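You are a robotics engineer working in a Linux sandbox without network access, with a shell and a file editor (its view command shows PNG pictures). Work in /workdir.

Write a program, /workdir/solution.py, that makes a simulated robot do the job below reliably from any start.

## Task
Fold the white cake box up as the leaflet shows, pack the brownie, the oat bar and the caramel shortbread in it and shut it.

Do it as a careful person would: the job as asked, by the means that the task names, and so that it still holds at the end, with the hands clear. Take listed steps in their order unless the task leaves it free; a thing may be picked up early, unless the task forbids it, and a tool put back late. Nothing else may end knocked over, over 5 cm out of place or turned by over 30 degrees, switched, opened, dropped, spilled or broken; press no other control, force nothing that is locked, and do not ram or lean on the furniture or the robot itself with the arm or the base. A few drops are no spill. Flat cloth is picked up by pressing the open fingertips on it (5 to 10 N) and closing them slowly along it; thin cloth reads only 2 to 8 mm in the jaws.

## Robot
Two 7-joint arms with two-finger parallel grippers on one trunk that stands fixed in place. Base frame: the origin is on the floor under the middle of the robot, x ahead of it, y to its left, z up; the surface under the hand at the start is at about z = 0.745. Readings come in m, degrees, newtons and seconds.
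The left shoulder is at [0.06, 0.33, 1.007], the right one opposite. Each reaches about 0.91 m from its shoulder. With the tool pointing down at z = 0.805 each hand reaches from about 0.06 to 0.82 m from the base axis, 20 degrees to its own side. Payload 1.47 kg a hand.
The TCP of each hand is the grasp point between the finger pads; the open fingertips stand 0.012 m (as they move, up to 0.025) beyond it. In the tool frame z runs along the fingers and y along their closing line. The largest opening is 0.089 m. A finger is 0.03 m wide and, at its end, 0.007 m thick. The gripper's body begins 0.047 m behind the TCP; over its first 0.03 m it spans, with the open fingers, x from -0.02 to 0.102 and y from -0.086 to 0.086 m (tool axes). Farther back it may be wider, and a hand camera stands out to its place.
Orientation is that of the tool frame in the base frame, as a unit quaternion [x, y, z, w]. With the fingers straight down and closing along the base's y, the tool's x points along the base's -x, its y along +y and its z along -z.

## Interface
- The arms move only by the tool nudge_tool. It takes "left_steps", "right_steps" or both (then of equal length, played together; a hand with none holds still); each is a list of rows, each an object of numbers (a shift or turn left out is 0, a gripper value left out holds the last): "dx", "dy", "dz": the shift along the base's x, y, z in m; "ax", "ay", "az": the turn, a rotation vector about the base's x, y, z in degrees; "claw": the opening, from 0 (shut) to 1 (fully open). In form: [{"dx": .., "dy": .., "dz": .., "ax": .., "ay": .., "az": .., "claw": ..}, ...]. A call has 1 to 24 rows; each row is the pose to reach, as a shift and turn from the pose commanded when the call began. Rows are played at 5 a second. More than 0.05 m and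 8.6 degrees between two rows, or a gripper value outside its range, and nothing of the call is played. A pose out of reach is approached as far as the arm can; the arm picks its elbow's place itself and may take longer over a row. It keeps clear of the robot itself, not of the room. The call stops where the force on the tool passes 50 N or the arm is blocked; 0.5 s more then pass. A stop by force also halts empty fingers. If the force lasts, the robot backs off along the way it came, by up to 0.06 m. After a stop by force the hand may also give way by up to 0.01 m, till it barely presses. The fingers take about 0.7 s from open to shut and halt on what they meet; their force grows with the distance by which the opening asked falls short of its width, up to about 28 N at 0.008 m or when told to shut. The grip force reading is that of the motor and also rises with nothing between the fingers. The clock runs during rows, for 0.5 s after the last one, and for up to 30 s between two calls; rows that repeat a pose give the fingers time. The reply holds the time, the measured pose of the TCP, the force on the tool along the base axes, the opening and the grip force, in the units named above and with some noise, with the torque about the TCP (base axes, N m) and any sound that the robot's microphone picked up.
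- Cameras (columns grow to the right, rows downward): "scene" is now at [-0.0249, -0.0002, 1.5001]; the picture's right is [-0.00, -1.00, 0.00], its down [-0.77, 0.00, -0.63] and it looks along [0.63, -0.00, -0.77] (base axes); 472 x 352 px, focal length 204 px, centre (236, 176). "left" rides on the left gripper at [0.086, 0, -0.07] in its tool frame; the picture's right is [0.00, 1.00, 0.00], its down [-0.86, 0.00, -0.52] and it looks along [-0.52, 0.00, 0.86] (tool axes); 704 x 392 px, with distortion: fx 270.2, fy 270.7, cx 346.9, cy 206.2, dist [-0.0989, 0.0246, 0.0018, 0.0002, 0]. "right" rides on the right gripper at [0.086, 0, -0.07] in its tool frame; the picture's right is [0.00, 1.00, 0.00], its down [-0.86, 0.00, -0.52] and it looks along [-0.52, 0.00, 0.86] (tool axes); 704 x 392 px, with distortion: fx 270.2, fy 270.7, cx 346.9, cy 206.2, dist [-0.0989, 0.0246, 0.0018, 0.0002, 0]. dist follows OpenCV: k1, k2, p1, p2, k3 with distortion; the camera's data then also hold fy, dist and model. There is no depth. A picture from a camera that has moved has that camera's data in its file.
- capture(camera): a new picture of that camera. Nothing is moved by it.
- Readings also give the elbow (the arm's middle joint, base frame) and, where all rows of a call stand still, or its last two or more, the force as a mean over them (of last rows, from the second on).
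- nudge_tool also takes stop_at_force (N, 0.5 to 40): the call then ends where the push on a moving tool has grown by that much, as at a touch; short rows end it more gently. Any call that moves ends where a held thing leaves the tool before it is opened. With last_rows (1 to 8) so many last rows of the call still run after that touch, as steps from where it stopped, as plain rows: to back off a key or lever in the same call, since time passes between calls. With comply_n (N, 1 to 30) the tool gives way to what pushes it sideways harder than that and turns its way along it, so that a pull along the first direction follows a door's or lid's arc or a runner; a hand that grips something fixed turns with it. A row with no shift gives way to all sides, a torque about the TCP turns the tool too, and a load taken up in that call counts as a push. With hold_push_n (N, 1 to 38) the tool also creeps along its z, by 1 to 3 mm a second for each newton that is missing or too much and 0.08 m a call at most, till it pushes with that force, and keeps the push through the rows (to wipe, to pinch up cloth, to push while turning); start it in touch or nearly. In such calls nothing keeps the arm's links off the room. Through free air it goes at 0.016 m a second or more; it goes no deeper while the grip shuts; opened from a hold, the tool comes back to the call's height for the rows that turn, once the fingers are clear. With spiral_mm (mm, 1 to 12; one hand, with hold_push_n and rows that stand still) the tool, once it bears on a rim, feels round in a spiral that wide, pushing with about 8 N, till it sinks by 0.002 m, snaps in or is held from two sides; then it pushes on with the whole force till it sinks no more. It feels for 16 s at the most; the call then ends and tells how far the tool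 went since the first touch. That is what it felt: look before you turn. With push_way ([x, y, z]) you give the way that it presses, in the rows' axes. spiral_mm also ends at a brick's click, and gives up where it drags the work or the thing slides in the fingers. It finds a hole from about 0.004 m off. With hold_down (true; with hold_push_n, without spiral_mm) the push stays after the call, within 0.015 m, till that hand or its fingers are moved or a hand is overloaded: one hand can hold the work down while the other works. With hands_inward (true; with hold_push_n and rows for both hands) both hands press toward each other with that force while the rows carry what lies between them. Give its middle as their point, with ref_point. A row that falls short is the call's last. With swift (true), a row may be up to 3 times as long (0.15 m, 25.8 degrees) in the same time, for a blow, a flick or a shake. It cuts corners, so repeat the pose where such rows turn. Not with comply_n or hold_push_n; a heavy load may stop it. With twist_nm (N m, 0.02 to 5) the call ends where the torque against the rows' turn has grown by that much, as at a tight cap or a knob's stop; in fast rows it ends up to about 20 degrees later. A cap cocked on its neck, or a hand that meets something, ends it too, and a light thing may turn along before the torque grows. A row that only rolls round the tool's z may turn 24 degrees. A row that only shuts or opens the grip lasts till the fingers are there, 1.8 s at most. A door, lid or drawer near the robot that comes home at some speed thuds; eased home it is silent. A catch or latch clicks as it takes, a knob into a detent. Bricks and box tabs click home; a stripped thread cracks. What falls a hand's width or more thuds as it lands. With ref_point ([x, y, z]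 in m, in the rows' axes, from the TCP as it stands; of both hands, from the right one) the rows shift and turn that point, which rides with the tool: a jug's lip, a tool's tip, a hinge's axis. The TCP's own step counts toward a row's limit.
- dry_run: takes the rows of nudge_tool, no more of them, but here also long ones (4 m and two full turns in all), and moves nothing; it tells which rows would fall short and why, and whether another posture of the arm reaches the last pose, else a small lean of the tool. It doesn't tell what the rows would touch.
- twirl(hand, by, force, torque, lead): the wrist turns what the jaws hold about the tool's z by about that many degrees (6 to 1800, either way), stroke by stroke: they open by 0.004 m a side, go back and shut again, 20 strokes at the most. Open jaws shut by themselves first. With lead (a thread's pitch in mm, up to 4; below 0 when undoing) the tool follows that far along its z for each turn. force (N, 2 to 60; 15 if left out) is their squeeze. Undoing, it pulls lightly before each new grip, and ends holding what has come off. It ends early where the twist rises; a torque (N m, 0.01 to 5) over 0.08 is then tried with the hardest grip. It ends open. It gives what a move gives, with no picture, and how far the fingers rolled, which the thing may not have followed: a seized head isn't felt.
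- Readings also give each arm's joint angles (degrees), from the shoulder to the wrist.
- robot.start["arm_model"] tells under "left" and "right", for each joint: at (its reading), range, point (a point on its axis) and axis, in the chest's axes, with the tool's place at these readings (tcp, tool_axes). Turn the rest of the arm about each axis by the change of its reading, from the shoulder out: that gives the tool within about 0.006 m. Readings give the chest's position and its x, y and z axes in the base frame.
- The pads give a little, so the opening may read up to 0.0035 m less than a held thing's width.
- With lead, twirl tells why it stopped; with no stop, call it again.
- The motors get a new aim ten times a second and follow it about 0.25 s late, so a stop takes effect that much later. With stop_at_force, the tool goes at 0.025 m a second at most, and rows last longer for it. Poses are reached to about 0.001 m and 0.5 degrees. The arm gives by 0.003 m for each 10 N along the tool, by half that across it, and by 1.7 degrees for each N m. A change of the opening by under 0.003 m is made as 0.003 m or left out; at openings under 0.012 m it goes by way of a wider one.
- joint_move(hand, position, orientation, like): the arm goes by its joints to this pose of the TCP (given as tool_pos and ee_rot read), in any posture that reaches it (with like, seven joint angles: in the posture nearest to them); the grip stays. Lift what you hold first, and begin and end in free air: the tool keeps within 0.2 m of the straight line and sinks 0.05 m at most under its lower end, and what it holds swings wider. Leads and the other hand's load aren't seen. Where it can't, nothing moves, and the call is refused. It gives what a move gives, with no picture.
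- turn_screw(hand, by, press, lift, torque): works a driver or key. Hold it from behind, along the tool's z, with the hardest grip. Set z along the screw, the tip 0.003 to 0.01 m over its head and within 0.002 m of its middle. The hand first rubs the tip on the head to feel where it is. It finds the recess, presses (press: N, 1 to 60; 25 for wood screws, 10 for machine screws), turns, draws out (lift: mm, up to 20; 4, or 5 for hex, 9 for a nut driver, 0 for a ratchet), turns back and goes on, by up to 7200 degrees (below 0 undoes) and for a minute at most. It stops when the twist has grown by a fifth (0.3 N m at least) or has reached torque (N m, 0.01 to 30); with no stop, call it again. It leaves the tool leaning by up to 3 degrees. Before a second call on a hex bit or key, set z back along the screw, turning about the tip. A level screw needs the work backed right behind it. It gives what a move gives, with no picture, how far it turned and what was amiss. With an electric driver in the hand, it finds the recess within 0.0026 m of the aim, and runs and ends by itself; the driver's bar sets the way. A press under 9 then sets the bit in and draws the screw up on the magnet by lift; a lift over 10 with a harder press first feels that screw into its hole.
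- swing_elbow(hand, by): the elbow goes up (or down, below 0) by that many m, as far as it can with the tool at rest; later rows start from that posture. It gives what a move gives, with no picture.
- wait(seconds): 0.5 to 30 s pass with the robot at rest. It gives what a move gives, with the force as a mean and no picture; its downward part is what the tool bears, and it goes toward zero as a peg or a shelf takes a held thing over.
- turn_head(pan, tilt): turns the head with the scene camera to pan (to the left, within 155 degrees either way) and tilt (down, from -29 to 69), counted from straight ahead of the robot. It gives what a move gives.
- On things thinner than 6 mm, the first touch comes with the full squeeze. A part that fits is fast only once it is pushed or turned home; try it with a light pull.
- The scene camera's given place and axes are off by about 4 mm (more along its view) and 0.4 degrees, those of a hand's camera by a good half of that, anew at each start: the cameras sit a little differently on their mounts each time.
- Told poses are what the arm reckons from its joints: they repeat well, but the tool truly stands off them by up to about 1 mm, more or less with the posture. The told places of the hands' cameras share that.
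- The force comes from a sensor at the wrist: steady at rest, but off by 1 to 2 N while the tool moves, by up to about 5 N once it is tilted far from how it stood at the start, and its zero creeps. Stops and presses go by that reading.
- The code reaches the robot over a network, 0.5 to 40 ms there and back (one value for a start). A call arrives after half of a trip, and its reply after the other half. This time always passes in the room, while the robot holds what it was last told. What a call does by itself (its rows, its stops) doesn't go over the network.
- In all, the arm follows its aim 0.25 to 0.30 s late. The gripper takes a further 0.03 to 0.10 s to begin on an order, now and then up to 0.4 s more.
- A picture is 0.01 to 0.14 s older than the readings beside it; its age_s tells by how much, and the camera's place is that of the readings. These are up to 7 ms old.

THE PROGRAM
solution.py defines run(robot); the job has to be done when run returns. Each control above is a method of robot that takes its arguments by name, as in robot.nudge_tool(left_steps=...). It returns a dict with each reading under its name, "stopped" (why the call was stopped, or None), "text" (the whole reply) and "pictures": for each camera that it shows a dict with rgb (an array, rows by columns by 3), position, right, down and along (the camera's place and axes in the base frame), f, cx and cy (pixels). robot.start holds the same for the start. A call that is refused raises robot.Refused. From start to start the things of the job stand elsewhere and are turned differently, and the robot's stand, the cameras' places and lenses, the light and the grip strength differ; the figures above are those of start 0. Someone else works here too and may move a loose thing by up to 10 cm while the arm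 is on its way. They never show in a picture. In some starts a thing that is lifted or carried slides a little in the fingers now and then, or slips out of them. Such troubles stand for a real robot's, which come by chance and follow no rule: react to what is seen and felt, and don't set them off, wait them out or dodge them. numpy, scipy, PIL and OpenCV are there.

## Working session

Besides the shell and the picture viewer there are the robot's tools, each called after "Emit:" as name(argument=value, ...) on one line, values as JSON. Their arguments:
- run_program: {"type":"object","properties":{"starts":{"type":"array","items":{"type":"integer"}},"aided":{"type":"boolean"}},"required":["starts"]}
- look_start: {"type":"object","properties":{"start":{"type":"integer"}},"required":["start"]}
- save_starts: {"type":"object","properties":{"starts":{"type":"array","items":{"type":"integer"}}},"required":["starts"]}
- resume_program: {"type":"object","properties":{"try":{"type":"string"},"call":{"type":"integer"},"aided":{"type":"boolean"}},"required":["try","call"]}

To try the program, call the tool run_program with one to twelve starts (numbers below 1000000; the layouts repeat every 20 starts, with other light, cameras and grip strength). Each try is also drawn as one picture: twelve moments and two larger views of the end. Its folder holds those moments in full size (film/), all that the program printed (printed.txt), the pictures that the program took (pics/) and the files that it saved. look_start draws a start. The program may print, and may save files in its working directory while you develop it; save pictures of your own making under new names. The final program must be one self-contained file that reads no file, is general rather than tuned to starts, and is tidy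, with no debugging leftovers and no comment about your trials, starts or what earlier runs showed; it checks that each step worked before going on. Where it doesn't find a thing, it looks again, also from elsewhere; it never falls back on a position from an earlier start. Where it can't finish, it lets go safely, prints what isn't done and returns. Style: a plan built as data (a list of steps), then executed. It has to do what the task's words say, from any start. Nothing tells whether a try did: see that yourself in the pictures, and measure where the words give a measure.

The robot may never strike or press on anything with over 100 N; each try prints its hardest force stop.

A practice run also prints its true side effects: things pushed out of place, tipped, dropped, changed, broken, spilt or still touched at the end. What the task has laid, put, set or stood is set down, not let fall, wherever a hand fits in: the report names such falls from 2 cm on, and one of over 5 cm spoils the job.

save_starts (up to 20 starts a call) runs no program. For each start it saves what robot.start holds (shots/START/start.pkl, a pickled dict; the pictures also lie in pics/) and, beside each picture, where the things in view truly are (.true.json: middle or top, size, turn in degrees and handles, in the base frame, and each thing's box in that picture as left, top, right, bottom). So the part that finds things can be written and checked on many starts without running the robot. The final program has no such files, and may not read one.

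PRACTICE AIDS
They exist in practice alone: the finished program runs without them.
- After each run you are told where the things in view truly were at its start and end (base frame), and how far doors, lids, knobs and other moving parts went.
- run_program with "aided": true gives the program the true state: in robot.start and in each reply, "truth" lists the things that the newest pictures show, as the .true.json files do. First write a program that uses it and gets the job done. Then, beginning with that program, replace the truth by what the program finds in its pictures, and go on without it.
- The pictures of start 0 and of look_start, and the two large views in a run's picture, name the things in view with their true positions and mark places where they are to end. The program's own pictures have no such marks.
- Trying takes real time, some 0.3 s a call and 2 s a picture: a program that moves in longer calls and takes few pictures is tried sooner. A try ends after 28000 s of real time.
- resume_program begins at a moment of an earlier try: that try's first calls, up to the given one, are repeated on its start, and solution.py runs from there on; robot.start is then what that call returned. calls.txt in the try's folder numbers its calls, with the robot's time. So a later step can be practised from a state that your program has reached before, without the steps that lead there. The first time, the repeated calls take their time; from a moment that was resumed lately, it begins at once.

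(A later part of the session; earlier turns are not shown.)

```bash
cd /workdir; cat src/i_pack.py src/j_shut.py src/k_plan.py dev/aid.py; cat lg.sh
```

```text
# ---------------------------------------------------------------- packing

Grip = namedtuple("Grip", "twist size lean")
VANTAGES = [Aim(np.array([x, y, 985.0]), turn("y", -lean) * down(0), OPEN)
            for x, y, lean in ((600, -200, 26), (520, -200, 0), (560, 30, 12), (700, -260, 30))]
ELBOW_UP = [15, 5, 0, 120, 0, 40, 20]


def on_cake(cake, grip, width, height=0.0):
    """The aim that holds a cake at a place (x, y, bottom, yaw), with the fingertips 7 mm above its bottom."""
    rotation = turn("z", cake[3] + grip.twist) * turn("y", -grip.lean) * down(0)
    tips = cake[:3] + UP * (7 + 15 * cs(grip.lean)[1] + height)
    return Aim(tips - rotation.apply(UP * tip_reach(grip.size)), rotation, width)


def in_box(job, name, y=None, bottom=CARD):
    """A cake's place in the box, or a place on its way there."""
    (x, slot_y), yaw = CAKES[name].slot, CAKES[name].yaw
    return np.r_[place((x, slot_y if y is None else y, bottom), *job.pose), job.box["yaw"] + yaw]


def seek_cake(job, name):
    job.travel("right", shifted(job.aims["right"], UP * max(900 - job.aims["right"].position[2], 0)))
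    for vantage in VANTAGES:
        job.travel("right", vantage)
        if abs(job.reply["right_joint angles"][0]) > 65:
            job.jump("right", vantage, ELBOW_UP)
        if job.look_for(name, (620, -50), 350):
            return
    raise Trouble(f"the {name} is not found")


def choose_grip(job, name, across):
    """The grip across one of these sizes that has room for the fingers and is in reach with the least lean, or None."""
    kind, cake = CAKES[name], job.cakes[name]
    away = azimuth(cake[:2] - SHOULDER["right"][:2])

    def has_room(grip):
        tips, knuckles = (place(patch(-16, 16, -half, half), *cake[:2], cake[3] + grip.twist) for half in grip.size / 2 + np.array([12, 24]))
        inside = gaps(knuckles, *job.pose, 173, 173) < 0
        return (inside.all() or not inside.any()) and all(
            gaps(tips, *at[[0, 1, 3]], *CAKES[other][:2]).min() > 0 for other, at in job.cakes.items() if other != name)

    for lean in (0, 8, 16, 22, 30):
        grips = [Grip(twist, kind.length if twist % 180 else kind.width, lean) for twist in (0, 90, 180, 270)]
        for grip in sorted(grips, key=lambda grip: -cs(cake[3] + grip.twist - away)[0]):
            if grip.size in across and has_room(grip) and all(
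                    stretch("right", on_cake(cake, grip, 0, height)) < 632 for height in (0, 70)):
                return grip
    return None


def carry(job, name, grip, places, step, **options):
    """Take the held cake through places."""
    way = [on_cake(cake, grip, job.aims["right"].width) for cake in places]
    ended = job.travel("right", *way, step=step, carrying=True, **options)
    if not job.holding():
        raise Trouble(f"the {name} has slipped out of the fingers")
    if ended:
        raise Trouble(f"the {name} meets something on its way")


def pick(job, name, across):
    """Look at a cake from close above, grip it lightly and lift it over the others. Gives the grip."""
    for _ in range(4):
        aimed, grip = job.cakes[name], choose_grip(job, name, across)
        if not grip:
            raise Trouble(f"the fingers cannot get at the {name}")
        opening = min(grip.size + 16, OPEN)
        job.travel("right", on_cake(aimed, grip, opening, 70))
        if not job.look_for(name, aimed, 110):
            raise Trouble(f"the {name} is no longer there")
        cake = job.cakes[name]
        period = 90 if CAKES[name].length == CAKES[name].width else 180
        cake[3] = aimed[3] + (cake[3] - aimed[3] + period / 2) % period - period / 2
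        if np.linalg.norm(cake - aimed) < 12:
            break
    job.go("right", [on_cake(cake, grip, opening, 32)])
    if job.go("right", [on_cake(cake, grip, opening)], 5, stop_at_force=5):
        raise Trouble(f"the fingers meet something beside the {name}")
    width = grip.size - CAKES[name].squeeze
    for _ in range(3):
        job.grip("right", grip.size + 8, grip.size + 4, grip.size + 4)
        job.grip("right", *[width] * 5)
        force = job.reply["right_grasp_force"]
        if 1.3 < force < 6:
            carry(job, name, grip, [cake + (0, 0, z, 0) for z in (4, 10, 33)], 10)
            return grip
        width += np.clip((force - 3) / 2, -1.2, 1.5)
    raise Trouble(f"the {name} is not felt between the fingers")


def set_down(job, name, grip, cake):
    carry(job, name, grip, [cake + (0, 0, 32, 0)], 15)
    carry(job, name, grip, [cake - (0, 0, 0.5, 0)], 4, stop_at_force=9)
    job.grip("right", *grip.size + np.array([3, 7, 7]))
    job.go("right", [on_cake(cake, grip, grip.size + 7, 30)], 8)
    job.go("right", [on_cake(cake, grip, grip.size + 16, 90)])
    if not job.look_for(name, cake, 60):
        raise Trouble(f"the {name} is not where it was set down")


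def packed(job, name):
    """Whether a cake lies in the box, clear of the lid's flaps and of the places of the cakes to come."""
    kind, cake = CAKES[name], job.cakes[name]
    points = place(patch(-kind.length / 2, kind.length / 2, -kind.width / 2, kind.width / 2), *cake[[0, 1, 3]])
    later = list(CAKES)[list(CAKES).index(name) + 1:]
    return gaps(points, *job.pose, 154, 160).max() < 0 and all(
        gaps(points, *in_box(job, other)[[0, 1, 3]], *CAKES[other][:2]).min() > 0 for other in later)


def pack(job, name):
    """Take a cake from where it lies and set it down in its place in the box."""
    kind = CAKES[name]
    seek_cake(job, name)
    job.look()
    if packed(job, name):
        return
    if not choose_grip(job, name, [kind.width]) and job.vacated is not None:
        grip = pick(job, name, [kind.width, min(kind.length, 75)])
        set_down(job, name, grip, np.r_[job.vacated[:3], job.cakes[name][3]])
    grip = pick(job, name, [kind.width])
    origin = job.cakes[name]
    placing = grip._replace(twist=0)
    try:
        if job.local(origin[:3])[1] < -140:
            carry(job, name, placing, [in_box(job, name, -165, 41), in_box(job, name, -160, 68)], 20)
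        else:
            carry(job, name, grip, [origin + (0, 0, 66, 0)], 20)
        job.look()
        carry(job, name, placing, [in_box(job, name, bottom=68)], 15)
        set_down(job, name, placing, in_box(job, name))
    except Trouble:
        if job.holding():
            job.go("right", [shifted(job.aims["right"], UP * max(85 - job.tip("right")[2], 0))], 15)
            carry(job, name, grip, [origin + (0, 0, 70, 0)], 20)
            set_down(job, name, grip, origin)
        raise
    if origin[2] == TABLE + GROUNDS["slate"]:
        job.vacated = origin
    job.look()
    if not packed(job, name):
        raise Trouble(f"the {name} does not lie in its place")


# ---------------------------------------------------------------- shutting

LID_PUSH = ((20, 14, 155, 14), (32, 18, 125, 24), (45, 22, 90, 33), (57, 25, 65, 42), (68, 27, 45, 46), (80, 28, 40, 48),
            (90, 32, 40, 50), (90, 40, 40, 52), (90, 50, 40, 55), (90, 60, 40, 58), (90, 72, 40, 62))


def behind_lid(job, wall, lid, up, pitch, gap=0.0):
    crease, along, normal = lid_frame(wall, lid)
    return job.at(crease + along * up - normal * (1.5 + gap), turn("x", pitch - 90) * down(0), 0, (0, 7, 0))


def shut_lid(job):
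    """Push the lid over from behind, guide its tuck in behind the front wall and press it down."""
    backstop, pusher, presser = (turn("x", lean) * down(0) for lean in (55, 62, 25))

    def on_tuck_face(angle):
        crease = polar(161, 174) + (91.6, 52.5)
        return job.at((0, *crease - polar(angle - 19, 34, 1.5)), pusher)

    job.travel("left", job.at((0, 350, 230), turn("x", -50) * down(0)))
    job.travel("right", job.at((0, -130, 100), backstop))
    job.look()
    job.go("right", [job.at((0, -115, 32), backstop), job.at((0, -98, 32), backstop)], 10)
    job.go("left", [job.at((0, 370, 150), turn("x", -70) * down(0)), behind_lid(job, 18, 12, 160, 14, 10)], 20)
    if job.go("left", [behind_lid(job, *stage) for stage in LID_PUSH], 8, stop_at_force=12):
        raise Trouble("the lid's wings jam")
    job.go("right", [job.at((0, -125, 40), pusher), job.at((0, -135, 110), pusher)])
    job.box.update(dict.fromkeys(("back wall", "near back ear", "far back ear"), 90))
    job.look({"lid": 70, "tuck": job.box["tuck"]})
    for _ in range(3):
        job.go("right", [on_tuck_face(a) for a in (40, 50, 60, 70, 80, 90, 100, 108)], 6)
        job.go("left", [behind_lid(job, 90, 76, 40, 64)], 3)
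        job.move({"left": [behind_lid(job, 90, 82, 40, 67)], "right": [job.at((0, -76.5, 60), pusher)]}, 1.5)
        job.go("right", [job.at((0, -90, 68), pusher), job.at((0, -135, 110), pusher)], 6)
        job.look({"lid": 81, "tuck": 94})
        if job.box["tuck"] > 80:
            break
        job.go("left", [behind_lid(job, *LID_PUSH[-1])], 3)
    else:
        raise Trouble("the tuck does not go in")
    job.go("right", [job.at((0, -100, 115), presser), job.at((0, -68, 100), presser)])
    if job.go("right", [job.at((0, -68, 55), presser)], 3, stop_at_force=10):
        raise Trouble("the lid does not go down")
    job.go("left", [shifted(job.aims["left"], (0, 30, 80))], 15)
    job.go("right", [job.at((0, -68, 62), presser)], 2)
    job.move({"left": [job.at((0, 140, 200), turn("x", -15) * down(0))], "right": [job.at((0, -140, 200), turn("x", 15) * down(0))]})


# ---------------------------------------------------------------- the plan

Step = namedtuple("Step", "name action arguments result", defaults=((), {}))
Angle = namedtuple("Angle", "usual least most", defaults=(-90, 130))
PLAN = [
    Step("find the blank", survey),
    Step("slide the blank to the work place", slide_blank),
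    Step("fold the far side up", fold_side, (1,),
         {"far side": Angle(89, 84, 96), "far front ear": Angle(-38), "far back ear": Angle(-38)}),
    Step("fold the near side up", fold_side, (-1,),
         {"near side": Angle(89, 84, 96), "near front ear": Angle(-38), "near back ear": Angle(-38)}),
    Step("fold the near front ear in", fold_ear, (-1, -1), {"near front ear": Angle(85, 81, 100)}),
    Step("fold the far front ear in", fold_ear, (1, -1), {"far front ear": Angle(85, 81, 100)}),
    Step("raise the front wall", raise_front_wall, (),
         {"front wall": Angle(45, 25, 60), "wall top": Angle(5), "inner wall": Angle(33)}),
    Step("roll the front wall over the ears", roll_front_wall, (),
         {"front wall": Angle(90, 85, 96), "wall top": Angle(80), "inner wall": Angle(100, 90)}),
    Step("slide the box to the packing place", slide_tray),
    Step("fold the near back ear in", fold_ear, (-1, 1), {"near back ear": Angle(86, 84, 100)}),
    Step("fold the far back ear in", fold_ear, (1, 1), {"far back ear": Angle(86, 84, 100)}),
    Step("lift the lid", lift_lid, (), {"lid": Angle(11, 8, 30), "tuck": Angle(1)}),
    Step("raise the back wall", raise_back_wall, (), {"back wall": Angle(28, 18, 50), "lid": Angle(12, 0, 30), "tuck": Angle(0)}),
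    Step("fold the far wing", fold_wing, (1,), {"far wing": Angle(91, 85, 100)}),
    Step("fold the near wing", fold_wing, (-1,), {"near wing": Angle(91, 85, 100)}),
    Step("fold the tuck", fold_tuck, (), {"tuck": Angle(49, 38, 70)}),
    Step("pack the brownie", pack, ("brownie",)),
    Step("pack the oat bar", pack, ("oat bar",)),
    Step("pack the caramel shortbread", pack, ("caramel shortbread",)),
    Step("shut the lid", shut_lid, (), {"back wall": Angle(88, 84, 96), "lid": Angle(92, 85, 98)}),
]


def recover(job, step):
    """Let go and see what has become of the box, from high above if it cannot be seen from here."""
    job.let_go()
    if job.table:
        folds = {name: job.box[name] for name in step.result}
        try:
            job.look(folds)
        except Trouble:
            stand_back(job)
            job.look(folds)


def carry_out(job, step):
    """Do a step and check its result, up to three times. Tells whether it is done."""
    troubled = False
    for _ in range(3):
        try:
            if troubled:
                recover(job, step)
            step.action(job, *step.arguments)
            if step.result:
                job.look({name: angle.usual for name, angle in step.result.items()})
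            troubled = False
            wrong = [f"the {name} stands at {job.box[name]:.0f} degrees" for name, angle in step.result.items()
                     if not angle.least <= job.box[name] <= angle.most]
            if not wrong:
                return True
            print(f"{step.name}: {', '.join(wrong)}")
        except Trouble as trouble:
            troubled = True
            print(f"{step.name}: {trouble}")
    return False


def run(robot):
    job = Job(robot)
    for number, step in enumerate(PLAN):
        if not carry_out(job, step):
            job.let_go()
            print("Not done:", "; ".join(step.name for step in PLAN[number:]))
            return
    print("The cakes are packed and the box is shut.")


# ======== development aids (never part of the final program)
import pickle, time, base64, traceback
np.set_printoptions(precision=1, suppress=True, linewidth=200)
LOG = open("log.txt", "w"); DATA = []; STATES = {}
def log(*a): print(*a, file=LOG, flush=True)
TRUE = {"left side": "near side", "right side": "far side", "lid flap": "tuck", "left lid wing": "near wing", "right lid wing": "far wing",
        "left front ear": "near front ear", "right front ear": "far front ear", "left back ear": "near back ear", "right back ear": "far back ear"}
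def ab(n): return {"lid": "lid", "tuck": "T", "far wing": "fWg", "near wing": "nWg"}.get(n) or "".join(w[0] if w in ("near", "far") else w[0].upper() for w in n.split())
class Truth:
    T = {}; A = {}; pose = None; cakes = {}; calls = 0; step = ""; shown = {}; fresh = {}
    @classmethod
    def see(c, r):
        T = {t["name"].replace("white cake box ", ""): t for t in r.get("truth", [])}
        c.fresh = T; c.T = {**c.T, **T}
        c.A.update({TRUE.get(n, n): t["now"] for n, t in T.items() if "now" in t})
        for n in CAKES:
            if n in T: c.cakes[n] = np.r_[np.array(T[n]["centre"][:2]) * 1000, T[n]["foot_top_z"][0] * 1000, T[n]["yaw"], T[n]["tilt"]]
    @classmethod
    def frame(c, T):
        P = {"left side": (-86.5, 0), "right side": (86.5, 0), "front wall": (0, -91.6), "back wall": (0, 91.6)}
        A, B = [], []
        if "white cake box" in T: A.append((0, 0)); B.append(T["white cake box"]["centre"][:2])
        for n, p in P.items():
            if n in T: A.append(p); B.append(T[n]["pivot"][:2])
        w, l = c.A.get("back wall", 0), c.A.get("lid", 0); y = 91.6 + 51 * cs(w)[0]
        if "lid" in T: A.append((0, y)); B.append(T["lid"]["pivot"][:2])
        if "lid flap" in T: A.append((0, y + 173.2 * cs(w + l)[0])); B.append(T["lid flap"]["pivot"][:2])
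        if len(A) < 2: return None
        A = np.array(A, float); B = np.array(B) * 1000; a = A - A.mean(0); b = B - B.mean(0)
        yaw = np.degrees(np.arctan2((a[:, 0] * b[:, 1] - a[:, 1] * b[:, 0]).sum(), (a * b).sum()))
        return np.r_[B.mean(0) - turn("z", yaw).apply(np.r_[A.mean(0), 0])[:2], yaw]
_call = Arms.call
def call(self, control, **k):
    stopped = _call(self, control, **k); Truth.calls += 1; Truth.see(self.reply)
    if control != "capture":
        hs = [h for h in HANDS if h + "_steps" in k or k.get("hand") == h]
        ch = {n: v for n, v in Truth.A.items() if abs(v - Truth.shown.get(n, 0)) > 0.9}; Truth.shown.update(ch)
        b = Truth.fresh.get("white cake box")
        extra = [l[:75] if 'as much' in l else l[:170] for l in self.reply["text"].split("\n") if not l.startswith(("t:", "left_", "right_", "chest", "head pan", "stops so far")) and "joints allow" not in l]
        log(f"{Truth.calls:4d} {self.reply['t']:.0f}s", *[f"{h[0].upper()} {self.tip(h)} F{self.force(h)} w{self.measured(h).width:.1f}/{self.reply[h+'_grasp_force']:.0f} j7={self.reply[h+'_joint angles'][6]:.0f}" for h in hs],
            " ".join(f"{ab(n)}={v:.0f}" for n, v in ch.items()), f"|{self.local(np.array(b['centre'])*1000).round().astype(int)} t{b['tilt']}" if b else "", *extra)
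    return stopped
Arms.call = call
def views(self, *cameras):
    out = []
    for camera in cameras:
        r = self.robot.capture(camera=camera); p = r["pictures"][camera]; Truth.calls += 1; Truth.see(r)
        v = View(camera, p, self.balls(camera), self.mounts[camera]); out.append(v)
        v.raw = dict(name=camera, call=Truth.calls, meta={k: x for k, x in p.items() if k != "rgb"}, balls=v.balls, png=cv2.imencode(".png", p["rgb"])[1], truth=Truth.fresh)
    Truth.views = out
    return out
Job.views = views
def true_box(job, vs):
    T = {}
    for v in vs[-3:]: T.update(v.raw["truth"])
    pose = Truth.frame(T)
    return {**job.box, **Truth.A, **(dict(zip(POSE, pose)) if pose is not None else {})}
def record(job, kind, args, vs, prior):
    DATA.append(dict(kind=kind, step=Truth.step, args=args, prior=prior, views=[v.raw for v in vs], box=true_box(job, vs), cakes=dict(Truth.cakes), mounts=dict(job.mounts),
                     reply={k: x for k, x in job.reply.items() if k not in ("pictures", "truth")}, aims={h: (a.position, a.rotation.as_quat(), a.width) for h, a in job.aims.items()}))
_look, _find = Job.look, Job.find_blank
def look(self, folds=()):
    prior = {**self.box, **dict(folds)}; t = time.process_time(); ok = True
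    try: _look(self, folds)
    except Trouble: ok = False; raise
    finally:
        vs = Truth.views; record(self, "look", tuple(folds), vs, prior); T = DATA[-1]["box"]; DATA[-1]["found"] = dict(self.box)
        log("   look", "" if ok else "FAILED", self.pose, "err", self.pose - [T[k] for k in POSE], "%.2f" % support(vs, self.box).mean(), *[f"{ab(n)}={T[n]:.1f}{self.box[n]-T[n]:+.1f}" for n in folds], "%.1fs" % (time.process_time() - t))
        if MODE == "truth": self.box = T
def find_blank(self, vs):
    try: _find(self, vs)
    finally:
        record(self, "blank", (), vs, dict(self.box)); T = DATA[-1]["box"]
        log("   blank", self.pose, "err", self.pose - [T[k] for k in POSE], [round(np.r_[support([v], self.box), 0].mean(), 2) for v in vs])
_look_for = Job.look_for
def look_for(self, name, middle, reach):
    ok = _look_for(self, name, middle, reach); record(self, "cakes", (name, middle, reach), Truth.views, dict(self.box)); DATA[-1]["white"] = self.white
    log("   cake", name, self.cakes.get(name), "true", Truth.cakes.get(name), name in Truth.fresh)
    return ok
Job.look, Job.find_blank, Job.look_for = look, find_blank, look_for
def run(robot):
    job = Job(robot); Truth.see(robot.start); first = 0
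    if STATE:
        s = pickle.loads(base64.b64decode(STATE)); first = s["number"]; Truth.calls = s["calls"]; Truth.A = s["A"]; Truth.cakes = s["tc"]
        job.box, job.mounts, job.cakes, job.white, job.vacated = s["box"], s["mounts"], s["cakes"], s.get("white"), s.get("vacated")
        job.aims = {h: Aim(p, Rotation.from_quat(q), w) for h, (p, q, w) in s["aims"].items()}
        if s["table"]: job.table = Table.__new__(Table); job.table.__dict__.update(s["table"])
        job.pinned = PINS[s["pin"]] if s["pin"] is not None else None
    try:
        for number, step in list(enumerate(PLAN))[first:STOP]:
            STATES[number] = pickle.dumps(dict(number=number, calls=Truth.calls, A=Truth.A, tc=Truth.cakes, box=job.box, mounts=job.mounts, cakes=job.cakes, white=job.white, vacated=job.vacated, table=job.table and job.table.__dict__,
                aims={h: (a.position, a.rotation.as_quat(), a.width) for h, a in job.aims.items()}, pin=[p is job.pinned for p in PINS].index(True) if job.pinned else None))
            Truth.step = step.name; log(f"== {number} {step.name} (after call {Truth.calls})")
            if not carry_out(job, step):
                job.let_go(); print("FAILED", number, step.name); break
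        else: print("END", STOP)
    except Exception as e:
        log(traceback.format_exc()); print("CRASH", repr(e)[:100])
    finally:
        pickle.dump(DATA, open("data.pkl", "wb")); pickle.dump(STATES, open("states.pkl", "wb"))
PINS = [SIDE_PINS[1], SIDE_PINS[-1], FRONT_PIN, DRAG_PIN, BACK_PIN, LID_PIN]
_print = print
def print(*a, **k):
    _print(*a, **k)
    if "file" not in k: _print("!!!!", *a, file=LOG, flush=True)
#!/bin/bash
# lg.sh RUN_start STEP [head] [cols]
awk -v s="$2" '/^== /{on=($2==s)} on' runs/$1/log.txt | sed 's/stopped in row \([0-9]*\) ([a-z]* hand): the force on the tool changed.*/TOUCH\1/; s/out of reach, approached as far as the arm can/OOR/; s/   */ /g; s/\[ /[/g; s/w0.0\/2[0-9] //g; s/ |\[0 0 [12]\] t0//' | cut -c1-${4:-170} | head -${3:-80}
```

```bash
cd /workdir; ./lg.sh 066_start73 6 30; echo; ./lg.sh 066_start75 6 24; ./lg.sh 066_start75 7 14
```

```text
== 6 raise the front wall (after call 147)
 look [489.6 147.1 0.7] err [1.4 -1.6 -0.1] 0.92 0.3s
 151 258s R [0.7 -220.1 109.3] F[-0.2 -0.1 -0.2] j7=119 fFE=84 |[-2 2 1] t0
 look [488.8 146.2 0.5] err [0.7 -2.5 -0.2] 0.92 0.3s
 155 260s R [1.1 -220.5 20. ] F[-0.2 0. 0. ] j7=120 |[-1 3 1] t0
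 156 261s R [1. -220.8 4.7] F[0.1 -0. 0. ] j7=120 |[-1 3 1] t0
 157 264s R [2.5 -213.8 -0.1] F[-0.4 -2.9 5.3] j7=121 |[-1 3 1] t0
 158 265s L [1.2 60.8 7.6] F[0.4 7.1 23.2] j7=66 R [2.9 -211.7 -0.1] F[-1.9 -6.3 8.2] j7=122 |[-1 3 1] t0
 159 266s R [3. -211.7 -0.2] F[-0.8 -11.5 6.8] j7=122 |[-1 3 1] t0
 160 267s R [3. -211.7 -0.2] F[0.5 -11.8 3.5] j7=122 |[-1 3 1] t0
 161 268s R [3. -211.7 -0.2] F[0.5 -11.9 3.4] j7=122 |[-1 3 1] t0
 162 269s R [3. -211.6 -0.2] F[-0.9 -13.4 4.3] j7=122 |[-1 3 1] t0
 163 272s R [3. -177.7 48.3] F[0.3 -5. 5.7] j7=124 WT=14 IW=59 |[-1 3 1] t0
 164 274s L [1.2 60.9 7.6] F[-1.1 3. 25.8] j7=66 R [0.7 -219. 42.7] F[-0.1 0. 0. ] j7=119 WT=1 IW=27 |[-1 3 1] t0
 165 276s R [0.9 -220.3 4.3] F[0.2 -0. 0.3] j7=119 |[-1 3 1] t0
 166 277s R [0.9 -210.6 4.2] F[0.1 -0.2 0.1] j7=120 |[-1 3 1] t0
 167 278s R [1.2 -207.4 4.3] F[0.1 -0.1 0. ] j7=121 |[-1 3 1] t0
 168 278s R [1.4 -205.9 4.4] F[-0.7 -2.9 0.8] j7=121 |[-1 3 1] t0
 169 279s R [1.5 -205.6 4.6] F[-0. -3.8 1.2] j7=121 |[-1 3 1] t0
 170 284s R [1.4 -96.4 91.2] F[-0.1 0. -0.2] j7=131 |[-1 3 1] t0
 171 286s R [0.9 -61.8 61.8] F[-0.1 -0.2 0.1] j7=135 |[-1 3 1] t0
 172 289s R [1. -161.2 129.9] F[-0. -0.2 -0.2] j7=125 |[-1 3 1] t0
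 look [488.6 146. 0.5] err [0.4 -2.8 -0.1] 0.90 FW=0.2+1.2 WT=1.2+0.3 IW=26.7-3.0 3.9s
!!!! raise the front wall: the front wall stands at 1 degrees
 look [488.7 145.8 0.5] err [0.5 -2.9 -0. ] 0.90 0.3s
 179 294s R [0.6 -219.7 110.2] F[-0.2 -0.2 0. ] j7=119 |[-1 3 1] t0
 look [488.9 146.2 0.5] err [0.7 -2.5 -0.1] 0.92 0.3s
 183 297s R [1.3 -219.4 4.3] F[-0.1 -0.1 -0.1] j7=119 |[-1 3 1] t0
 184 298s R [0.7 -210.6 4. ] F[-0. -0.1 -0.2] j7=120 |[-1 3 1] t0
 185 299s R [0.9 -207.6 4.1] F[-0.3 -0.1 0.1] j7=121 |[-1 3 1] t0

== 6 raise the front wall (after call 137)
 138 250s L [-0.3 59.1 7.4] F[0.5 2.2 23.4] j7=66 fFE=84 |[0 -1 1] t0
 look [492.2 158.6 1.8] err [-0.4 0.2 0.2] 0.90 0.3s
 142 254s R [1.6 -220.1 110.2] F[0.3 0.2 -0.5] j7=120 |[1 -1 1] t0
 look [492.2 158.4 1.8] err [-0.5 0. 0.3] 0.88 0.3s
 146 256s R [1.5 -220.3 19.8] F[0.1 0.2 -0.1] j7=121 |[1 0 1] t0
 147 257s R [1.4 -220.7 4.8] F[0. 0.1 -0.6] j7=121 |[1 0 1] t0
 148 260s R [3.4 -215.5 0.5] F[-0.5 -4.4 6.8] j7=122 |[1 0 1] t0
 149 261s L [0.3 59. 7.2] F[0.5 8.4 23.4] j7=67 R [3.7 -213.4 0.5] F[-2.5 -7.4 9.7] j7=123 |[1 0 1] t0
 150 262s R [3.8 -213.4 0.4] F[-1. -12.2 8. ] j7=124 |[1 0 1] t0
 151 264s R [3.7 -213.4 0.5] F[0.7 -11. 4.1] j7=123 |[1 0 1] t0
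 152 264s R [3.7 -213.3 0.5] F[0.3 -13.3 3.4] j7=124 |[1 0 1] t0
 153 268s R [2. -178.2 47.3] F[0.7 -3.4 1.3] j7=125 FW=5 WT=14 IW=55 |[1 0 1] t0
 154 270s L [0.5 59.2 7.6] F[0.6 2.5 23.4] j7=66 R [1.4 -220.1 42.2] F[0.1 0.5 -0.4] j7=120 FW=0 WT=2 IW=24 |[1 0 1] t0
 155 272s R [1. -220.3 3.9] F[0.3 0.4 -0.3] j7=122 |[1 0 1] t0
 156 273s R [0.9 -211.4 4.3] F[-0.1 0.3 -0.8] j7=123 |[1 0 1] t0
 157 274s R [1. -208.4 4.4] F[0.5 -0.2 -0.5] j7=123 |[1 0 1] t0
 158 274s R [1. -208.2 4.4] F[-0.7 -4.1 0.6] j7=123 |[1 0 1] t0
 159 278s R [1.1 -97.3 91. ] F[-1.1 -0.8 1.6] j7=133 nFE=87 FW=70 WT=13 IW=49 fS=86 fFE=87 |[1 0 1] t0
 160 280s R [1.5 -60.8 63.5] F[-0.2 -0.2 2.6] j7=136 nFE=90 FW=90 WT=16 IW=70 fFE=90 |[1 0 1] t0
 161 284s R [1.6 -161.4 129.9] F[-0.1 -0.1 -0.6] j7=126 nFE=85 FW=45 WT=4 IW=33 fFE=84 |[1 0 1] t0
 look [492.1 158. 1.8] err [-0.5 -0. 0.4] 0.84 FW=44.9+0.8 WT=3.8+0.4 IW=33.4-1.5 0.4s
== 7 roll the front wall over the ears (after call 164)
 look [492.1 158.1 1.8] err [-0.5 -0. 0.4] 0.84 0.3s
 168 289s R [36.6 -193.3 125.2] F[0.1 -0.2 -0.5] w59.6/0 j7=36 |[1 0 1] t0
 169 290s R [36.2 -193.9 76.7] F[0.1 0.6 -0.2] w59.6/0 j7=38 |[1 0 1] t0
 170 295s R [36.5 -85.5 65.6] F[-0.2 -1. 2.6] w54.8/0 j7=47 nS=86 nFE=90 FW=90 WT=14 IW=66 fFE=90 |[1 0 1] t0
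 171 297s R [36.6 -80.7 62.8] F[0.1 -0.4 2.4] w52.5/1 j7=48 IW=68 |[1 0 1] t0
 172 301s R [37.4 -77.6 32.2] F[0.5 -1. 3.7] w30.3/2 j7=49 WT=12 IW=124 |[1 0 1] t0
 173 303s R [37.5 -82.8 27.5] F[-1.4 3.3 11.3] w20.0/26 j7=48 WT=29 IW=127 |[1 0 1] t0
 174 305s R [37.8 -86.7 23. ] F[0.5 0.9 5.1] w12.6/25 j7=48 nS=87 WT=48 IW=124 |[1 0 1] t0
 175 307s R [37.9 -85.3 15. ] F[0. 3.3 1.8] w16.3/2 j7=41 WT=46 IW=123 fS=88 |[1 0 1] t0
 176 308s R [37.8 -88.6 13.3] F[-2.4 0.9 -0.2] w9.2/23 j7=42 WT=58 |[1 0 1] t0
 177 309s R [37.9 -88.7 13.2] F[-2.3 1. -0.3] w9.2/23 j7=42 IW=121 |[1 0 1] t0
 178 312s L [-0.1 58.4 107.9] F[0.1 -0.2 0.1] j7=78 WT=59 |[2 0 2] t0
 179 315s L [-54. -81.9 80.9] F[-0.1 -0.2 0.4] j7=85 |[2 0 2] t0
```

```bash
cd /workdir; ./lg.sh 066_start64 13 26;  ./lg.sh 066_start64 14 30; echo; ./lg.sh 066_start75 14 24
```

```text
== 13 fold the far wing (after call 283)
 284 494s R [-0.5 24.2 3.4] F[-2. 0.4 28. ] j7=34 |[0 1 1] t0
 look [485.3 147.7 0.2] err [-0.1 -1.6 -0.3] 0.90 0.3s
 288 496s L [60.6 328.4 193.3] F[-0.8 0.2 0.4] w60.0/0 j7=-43 |[0 1 1] t0
 289 497s L [120.8 328.8 192.4] F[-0.9 0.2 0.7] w60.0/0 j7=-37 |[0 1 1] t0
 290 501s L [118.3 238.3 112.5] F[-2.9 1.1 1.2] w2.9/25 j7=-34 |[0 1 1] t0
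 291 506s L [79.3 214.3 138.9] F[0.1 1.9 1.6] w3.1/25 j7=-127 BW=26 lid=16 fWg=94 |[0 1 1] t0
 292 511s L [98.3 216.5 136.7] F[0.4 0.4 1.2] w2.9/25 j7=-93 fWg=63 |[0 1 1] t0
 293 515s L [132.3 272.1 142.4] F[-1.3 0.3 0.5] w44.4/0 j7=-36 lid=13 fWg=61 |[0 1 1] t0
 294 516s L [126.9 237.2 121. ] F[-1.7 0.9 0.2] w44.4/0 j7=-36 |[0 1 1] t0
 295 519s L [77.7 233.5 125.5] F[7.1 3.5 2. ] w44.9/27 j7=-35 BW=27 lid=12 fWg=100 |[-2 2 1] t0
 296 522s L [63.7 240.3 117.6] F[6.4 2.8 2.9] w44.4/26 j7=-37 BW=18 lid=20 fWg=103 |[-3 3 1] t0
 297 525s L [110.2 234.8 121.2] F[-1.1 0.3 0.9] w44.9/0 j7=-35 BW=24 lid=13 fWg=61 |[0 2 1] t0
 298 526s L [100.4 328.2 191.9] F[-1.4 0.7 0.5] w42.0/0 j7=-39 |[0 2 1] t0
 look [484.6 148.7 2.8] err [-0.8 -1.2 -0.4] 0.88 fWg=61.3+27.2 0.4s
== 14 fold the near wing (after call 301)
 302 528s R [0.6 23.2 3.3] F[1.1 0.6 29.6] j7=34 |[0 1 1] t0
 303 529s R [0.6 23.2 3.4] F[2.7 1.2 29.1] j7=34 |[0 1 1] t0
 look [485.1 148.2 2.9] err [-0.2 -1.6 -0.3] 0.88 0.3s
 307 530s L [60.2 341.1 175.8] F[-1. 0.9 1. ] w60.5/0 j7=-46 |[0 2 1] t0
 308 535s L [-86.1 341.9 176. ] F[-1.2 0.1 0.1] w60.5/0 j7=-175 |[0 2 1] t0
 309 537s L [-119.6 341.6 175.8] F[-1.3 -0.2 0.6] w60.5/0 j7=-175 |[0 2 1] t0
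 310 541s L [-117.3 245. 101.8] F[-3.3 -0.5 0.7] w2.9/25 j7=-168 |[0 2 1] t0
 311 547s L [-79.3 223.2 131.1] F[-5.4 1.8 1.6] w2.9/25 j7=-78 BW=25 nWg=94 |[0 2 1] t0
 312 552s L [-97.1 225.7 128.7] F[0.9 0.9 0.9] w3.1/24 j7=-104 nWg=63 lid=12 |[1 2 1] t0
 313 556s L [-131. 282. 130.1] F[-0.8 0.2 0.8] w42.5/0 j7=-167 nWg=61 |[0 2 1] t0
 314 557s L [-126.1 244.3 111.3] F[-1.5 0.6 0.5] w42.5/0 j7=-165 |[0 2 1] t0
 315 560s L [-74.3 238.3 113.2] F[-6. 0.8 0.8] w29.3/0 j7=-163 nWg=127 lid=13 |[1 2 1] t0
 316 562s L [-60.1 245. 104.8] F[-6.6 1.3 1.2] w7.2/16 j7=-164 nWg=172 |[1 2 1] t0
 317 565s L [-109.9 242.7 111.9] F[-1.2 0.7 0.4] w43.9/0 j7=-166 BW=24 nWg=91 lid=12 |[1 2 1] t0
 318 566s L [-99.5 341.6 175.4] F[-1. 0.1 0.8] w43.9/0 j7=-171 |[1 2 1] t0
 look [486. 149.2 2.7] err [0.4 -1. 0.3] 0.85 nWg=90.8+4.3 0.4s

== 14 fold the near wing (after call 296)
 297 542s R [3. 25.4 3.7] F[0.8 1. 30.1] j7=35 |[2 -1 1] t0
 298 543s R [3.1 25.4 3.8] F[1.8 0.3 28.8] j7=35 |[2 -1 1] t0
 look [492.3 161.5 2.3] err [-1.9 0.4 -0.2] 0.91 0.3s
 302 544s L [58.7 335. 185.9] F[0.6 0.3 -1.2] w59.6/0 j7=-45 |[2 -1 1] t0
 303 550s L [-87.3 335.6 185.9] F[1.2 -0.3 -0.1] w59.6/0 j7=-175 |[2 -1 1] t0
 304 552s L [-120.8 335.8 186.6] F[0.5 0.1 -0.7] w59.6/0 j7=-175 |[2 -1 1] t0
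 305 565s L [-118.4 242.3 109.7] F[-0.5 1.2 0.2] w3.3/5 j7=-167 |[2 -1 1] t0
 306 570s L [-80.3 219.3 137.7] F[-1.4 0.2 0.3] w4.1/5 j7=-79 nWg=91 lid=13 |[2 -1 1] t0
 307 576s L [-98.6 221.3 135.1] F[3.2 0.4 -0.2] w3.3/5 j7=-104 nWg=62 lid=12 |[2 -1 1] t0
 308 579s L [-132.5 277.1 139.3] F[0.2 -0.2 -0.1] w42.5/0 j7=-167 nWg=60 |[2 -1 1] t0
 309 580s L [-127.5 241.2 118.8] F[0.8 0.1 -0.7] w42.5/0 j7=-164 |[2 -1 1] t0
 310 583s L [-75.6 234.7 120.7] F[-4.5 0.6 -0.3] w29.6/1 j7=-161 nWg=125 lid=13 |[2 -1 1] t0
 311 586s L [-61.9 241.9 112.4] F[-5. 1.2 0.6] w7.0/17 j7=-162 nWg=172 |[2 -1 1] t0
 312 589s L [-111.1 238.6 119.4] F[0.9 -0. -0.9] w44.0/0 j7=-164 nWg=91 lid=11 |[2 -1 1] t0
 313 590s L [-100.9 335.4 186.2] F[1.2 -0.4 -0.6] w44.0/0 j7=-170 |[2 -1 1] t0
 look [492.8 162.5 2.2] err [-1.5 1.4 0.3] 0.91 nWg=90.7+1.7 0.4s
```

```bash
cd /workdir; grep -n '!!!!' runs/066_start71/log.txt | cut -c1-150; ./lg.sh 066_start71 2 22; ./lg.sh 066_start71 3 22; echo; ./lg.sh 066_start75 2 22
```

```text
55:!!!! fold the far side up: the far side stands at 15 degrees
285:!!!! fold the far wing: the far wing stands at 36 degrees
405:!!!! shut the lid: the lid's wings jam
421:!!!! shut the lid: the lid's wings jam
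437:!!!! shut the lid: the lid's wings jam
440:!!!! FAILED 19 shut the lid
== 2 fold the far side up (after call 35)
 36 50s L [158.9 -15.3 100. ] F[0.3 -0.2 -0.4] j7=17 |[-1 -1 2] t0
 37 54s R [1.1 -14.4 100.4] F[-0.5 -0.4 -0.4] j7=129 |[-1 -1 2] t0
 look [433.8 197.4 -0.4] err [-0.4 0.7 -0.4] 0.99 0.3s
 41 55s R [0.2 -14.5 70.6] F[-0.7 -0.3 -0.2] j7=128
 42 58s R [0.8 -14.7 9. ] F[-0.5 -0.7 -0.5] j7=125
 43 60s R [0.5 -14.8 7.3] F[-4.2 -0.6 23.5] j7=124
 44 61s R [0.4 -14.8 7.3] F[-2.8 0.7 24.8] j7=124
 look [435.5 197.4 -0.1] err [1.3 0.7 -0.1] 0.95 0.3s
 48 63s L [159.1 -15.3 19.4] F[0.6 -0.2 0.3] j7=18 |[-1 0 1] t0
 49 64s L [159.7 -15.6 4.4] F[0.2 0. 0.1] j7=18 |[-1 0 1] t0
 50 66s L [154. -15.5 -0.3] F[2. -0.4 3.5] j7=18 |[-1 0 1] t0
 51 67s L [150.9 -15.4 -0.4] F[5.3 -0.7 3.8] j7=18 R [-1.2 -14.9 7.1] F[-7.1 -1.1 25.6] j7=124 |[-1 0 1] t0
 52 69s L [151.1 -15.3 0.7] F[15.7 -1.1 0. ] j7=19 fS=1 |[-1 0 1] t0
 53 70s L [150.9 -15.2 -0.2] F[13.3 -1. 1.5] j7=19 fS=0 |[-1 0 1] t0
 54 73s L [141.3 -15.3 29.7] F[12.6 0. 3. ] j7=18 fS=36 |[-1 0 1] t0
 55 75s L [158.5 -16. 23.8] F[0.3 -0.2 0.3] j7=18 R [-1.4 -14.7 7.3] F[-4. 0.4 25.1] j7=124 fS=14 |[-1 0 1] t0
 56 77s L [159.5 19.7 2.2] F[0. -0.1 0.2] j7=14 |[-1 0 1] t0
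 57 80s L [143.2 19.4 25.3] F[4.8 0.3 -1.8] j7=14 fS=33 |[-1 0 1] t0
 58 82s L [104.9 19.5 39.6] F[0.2 -0.2 0.2] j7=1 fS=17 |[-1 0 1] t0
 59 84s L [64.8 18.9 12. ] F[0.3 0.3 0.1] j7=-1 |[-1 0 1] t0
 60 86s L [118.6 19.7 37.6] F[0.4 -0.1 0. ] w0.0/19 j7=1 |[-1 0 1] t0
== 3 fold the near side up (after call 97)
 98 146s R [-0.8 -15.3 108.3] F[-0.9 -0.3 -0.3] j7=129 |[-1 -1 1] t0
 99 152s R [-36.3 -107.7 115.4] F[-0.5 -0.1 -0.2] j7=-19 |[-1 -1 1] t0
 100 157s R [-158.3 15.2 101. ] F[-0.3 0.1 0.1] j7=-94 |[-1 -1 1] t0
 101 161s L [0.5 14.6 99.7] F[-0. -0.3 -0.5] j7=64 |[-1 -1 1] t0
 look [432.7 195.8 0.2] err [-1. -0.4 0.1] 0.96 0.3s
 105 162s L [0.9 14.7 69.8] F[-0. -0.2 -0.1] j7=60 |[1 0 1] t0
 106 165s L [0.7 14.9 9.6] F[0.1 -0. 0.3] j7=51 |[1 0 1] t0
 107 166s L [0.5 14.7 8.9] F[1.2 -2.2 22.1] j7=49 |[1 0 1] t0
 108 167s L [0.6 14.7 8.8] F[0.7 -2.2 26.8] j7=49 |[1 0 1] t0
 109 168s L [0.5 14.7 8.8] F[3.7 -0.6 25.4] j7=49 |[1 0 1] t0
 look [431.9 195.6 -0.1] err [-1.8 -0.7 -0.2] 0.88 0.2s
 113 169s R [-158.2 15.2 20.9] F[-0.2 0.3 0. ] j7=-90 |[2 0 1] t0
 114 170s R [-157.9 15.3 5.7] F[-0.5 0.3 0. ] j7=-89 |[2 0 1] t0
 115 173s R [-151.5 14.8 -2. ] F[-2.9 -0.7 0.5] j7=-90 |[2 0 1] t0
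 116 174s L [1. 15.1 9. ] F[9.1 0.1 26.2] j7=48 R [-151.3 15.4 -2.8] F[-8.3 -2.4 2.6] j7=-90 |[2 0 1] t0
 117 175s R [-151.4 15.4 -3. ] F[-12.5 -3.4 2.4] j7=-91 |[2 0 1] t0
 118 176s R [-151.3 15.5 -3.2] F[-14.1 -5. 4.4] j7=-91 |[2 0 2] t0
 119 180s R [-143.2 15.4 25.7] F[-16. -4.2 4. ] j7=-93 nS=34 |[2 0 1] t0
 120 181s L [1.1 15.1 9. ] F[3.8 -0.4 25.3] j7=49 R [-156.8 15.1 20.4] F[-0.4 0.3 0.1] j7=-90 nS=12 |[2 0 1] t0
 121 183s R [-158.4 -20. 2.5] F[-0.5 0.1 0.1] j7=-89 |[2 0 1] t0
 122 186s R [-143.6 -20.3 24.5] F[-5.4 -1.5 -1.8] j7=-93 nS=33 |[2 0 1] t0

== 2 fold the far side up (after call 26)
 27 40s L [158.5 -14.9 100.6] F[-0.2 0.2 -0.3] j7=20 |[1 0 2] t0
 28 44s R [1. -14.3 100.1] F[0.3 0.6 -0.5] j7=117 |[1 0 2] t0
 look [491.7 160. 1.7] err [-0.5 1.7 0.4] 0.99 0.3s
 32 45s R [0.5 -14.6 70.6] F[0.6 0.9 -0.8] j7=116 |[0 -2 2] t0
 33 48s R [0.9 -14.8 8.7] F[0.5 0.8 -1.3] j7=113 |[0 -2 2] t0
 34 51s R [0.7 -14.7 8. ] F[-4.6 -0.9 24.2] j7=112 |[0 -2 1] t0
 35 52s R [0.7 -14.7 8.1] F[-2.3 0.8 25.5] j7=111 |[0 -2 1] t0
 look [491.3 159.8 1.7] err [-1.1 1.4 0.2] 0.97 0.3s
 39 54s L [159.1 -15.2 20.6] F[-0.4 0.2 0.2] j7=20 |[1 -2 1] t0
 40 55s L [159.1 -15.6 4.8] F[-0.1 0.3 0.5] j7=20 |[1 -2 1] t0
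 41 57s L [153.5 -15.5 0.3] F[1.3 1. 3.2] j7=20 |[1 -2 1] t0
 42 59s L [152.9 -15.3 0.6] F[11.4 -1.9 0.4] j7=20 R [1.2 -14.4 8. ] F[-8.5 -2.5 27.9] j7=112 |[1 -2 1] t0
 43 60s L [152.9 -15.1 0.6] F[13.1 -1.8 0.9] j7=20 |[1 -2 1] t0
 44 61s L [152.9 -15.1 0.6] F[14. -1. 1.9] j7=20 |[1 -2 1] t0
 45 64s L [142.7 -15. 31.5] F[12.7 -0.3 4.1] j7=20 fS=38 |[1 -2 1] t0
 46 66s L [158.4 -15. 26.3] F[0. 0. -0.4] j7=20 R [1. -14.4 8.1] F[-2. 0.6 25.8] j7=111 fS=14 |[1 -2 1] t0
 47 67s L [159.2 19.6 2.6] F[0.2 0.1 0.4] j7=16 |[1 -2 1] t0
 48 70s L [142.9 19.8 25.3] F[3.9 -0.3 -2.1] j7=17 fS=38 |[1 -2 1] t0
 49 73s L [107. 19.9 42. ] F[3.5 -0.2 1.7] j7=7 fS=86 |[1 -2 1] t0
 50 75s L [72.8 19.6 25.9] F[3.2 1.4 17.4] j7=6 fS=142 fFE=-12 fBE=-12 |[1 -2 1] t0
 51 77s L [67.9 19.5 18.2] F[7.8 0.3 17.5] j7=6 fS=156 fFE=-57 fBE=-57 |[1 -2 1] t0
```

```bash
cd /workdir; ./lg.sh 066_start78 18 24 190; ls runs/066_start78; cat runs/066_start78/printed.txt | tail -5
```

```text
== 18 pack the caramel shortbread (after call 387)
 388 635s R [18.9 -29.8 133.9] F[0.1 0.5 -0.3] w60.8/0 j7=50 |[1 0 1] t0
 389 638s R [114.9 -360.3 227.6] F[-0.3 0.6 -0.9] w86.8/0 j7=24 |[1 0 1] t0
 cake caramel shortbread [641. -349. 753. 20.] true [641. -349. 753. -160. 0.] True
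 look [483.7 158.1 1.3] err [-0.7 0.2 -0.1] 0.90 0.3s
 394 640s R [146.7 -509.8 87.2] F[-0.1 0.7 0.1] w58.0/0 j7=-23
 cake caramel shortbread [641. -350. 753. 20.] true [641. -349. 753. -160. 0.] True
 396 642s R [147.1 -511.5 49.1] F[0.1 0.5 -0.2] w58.0/0 j7=-23
 397 643s R [146.4 -512. 29.8] F[-0.7 0.3 0.7] w58.0/1 j7=-24 TOUCH7
!!!! pack the caramel shortbread: the fingers meet something beside the caramel shortbread
 398 645s R [146.3 -511.1 34.7] F[-0. -0.1 -0.2] w77.6/0 j7=-23
 399 648s R [146.4 -511.3 154.8] F[0. 0. -0.4] w77.6/0 j7=-23
 look [484.1 158.1 1.4] err [-0.2 0.1 0.1] 0.93 0.3s
 403 649s R [145.3 -511.5 154.5] F[0.2 -0.1 -0.1] w77.6/0 j7=-23
 404 651s R [113.7 -362.2 228.6] F[-0.7 0.3 -0.6] w86.5/0 j7=24
 cake caramel shortbread [639. -319. 753. 19.] true [639. -319. 753. -160. 0.] True
 look [483.6 158.2 1.3] err [-0.8 0.3 -0.1] 0.90 0.3s
 409 654s R [144.4 -480.2 87.4] F[-0. -0.2 -0.4] w58.5/0 j7=-18
 cake caramel shortbread [639. -320. 753. 20.] true [639. -319. 753. -160. 0.] True
 411 656s R [144.9 -481.6 50.2] F[0. 0.1 -0.1] w58.5/0 j7=-20
 412 658s R [144.8 -481.4 17.8] F[0.1 0.4 -0.5] w58.5/0 j7=-20
 413 659s R [144.8 -481.4 15.8] F[0.2 0.4 -0.4] w46.5/0 j7=-20
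 414 661s R [144.9 -481.4 15.3] F[0.5 0.3 -0.5] w41.7/7 j7=-20
 415 663s R [144.8 -481.4 15.7] F[0.1 0.3 -0.6] w45.9/0 j7=-20
calls.txt
data.pkl
film
film.png
log.txt
pics
printed.txt
solution.py
states.pkl
pack the caramel shortbread: the fingers meet something beside the caramel shortbread
END None
```

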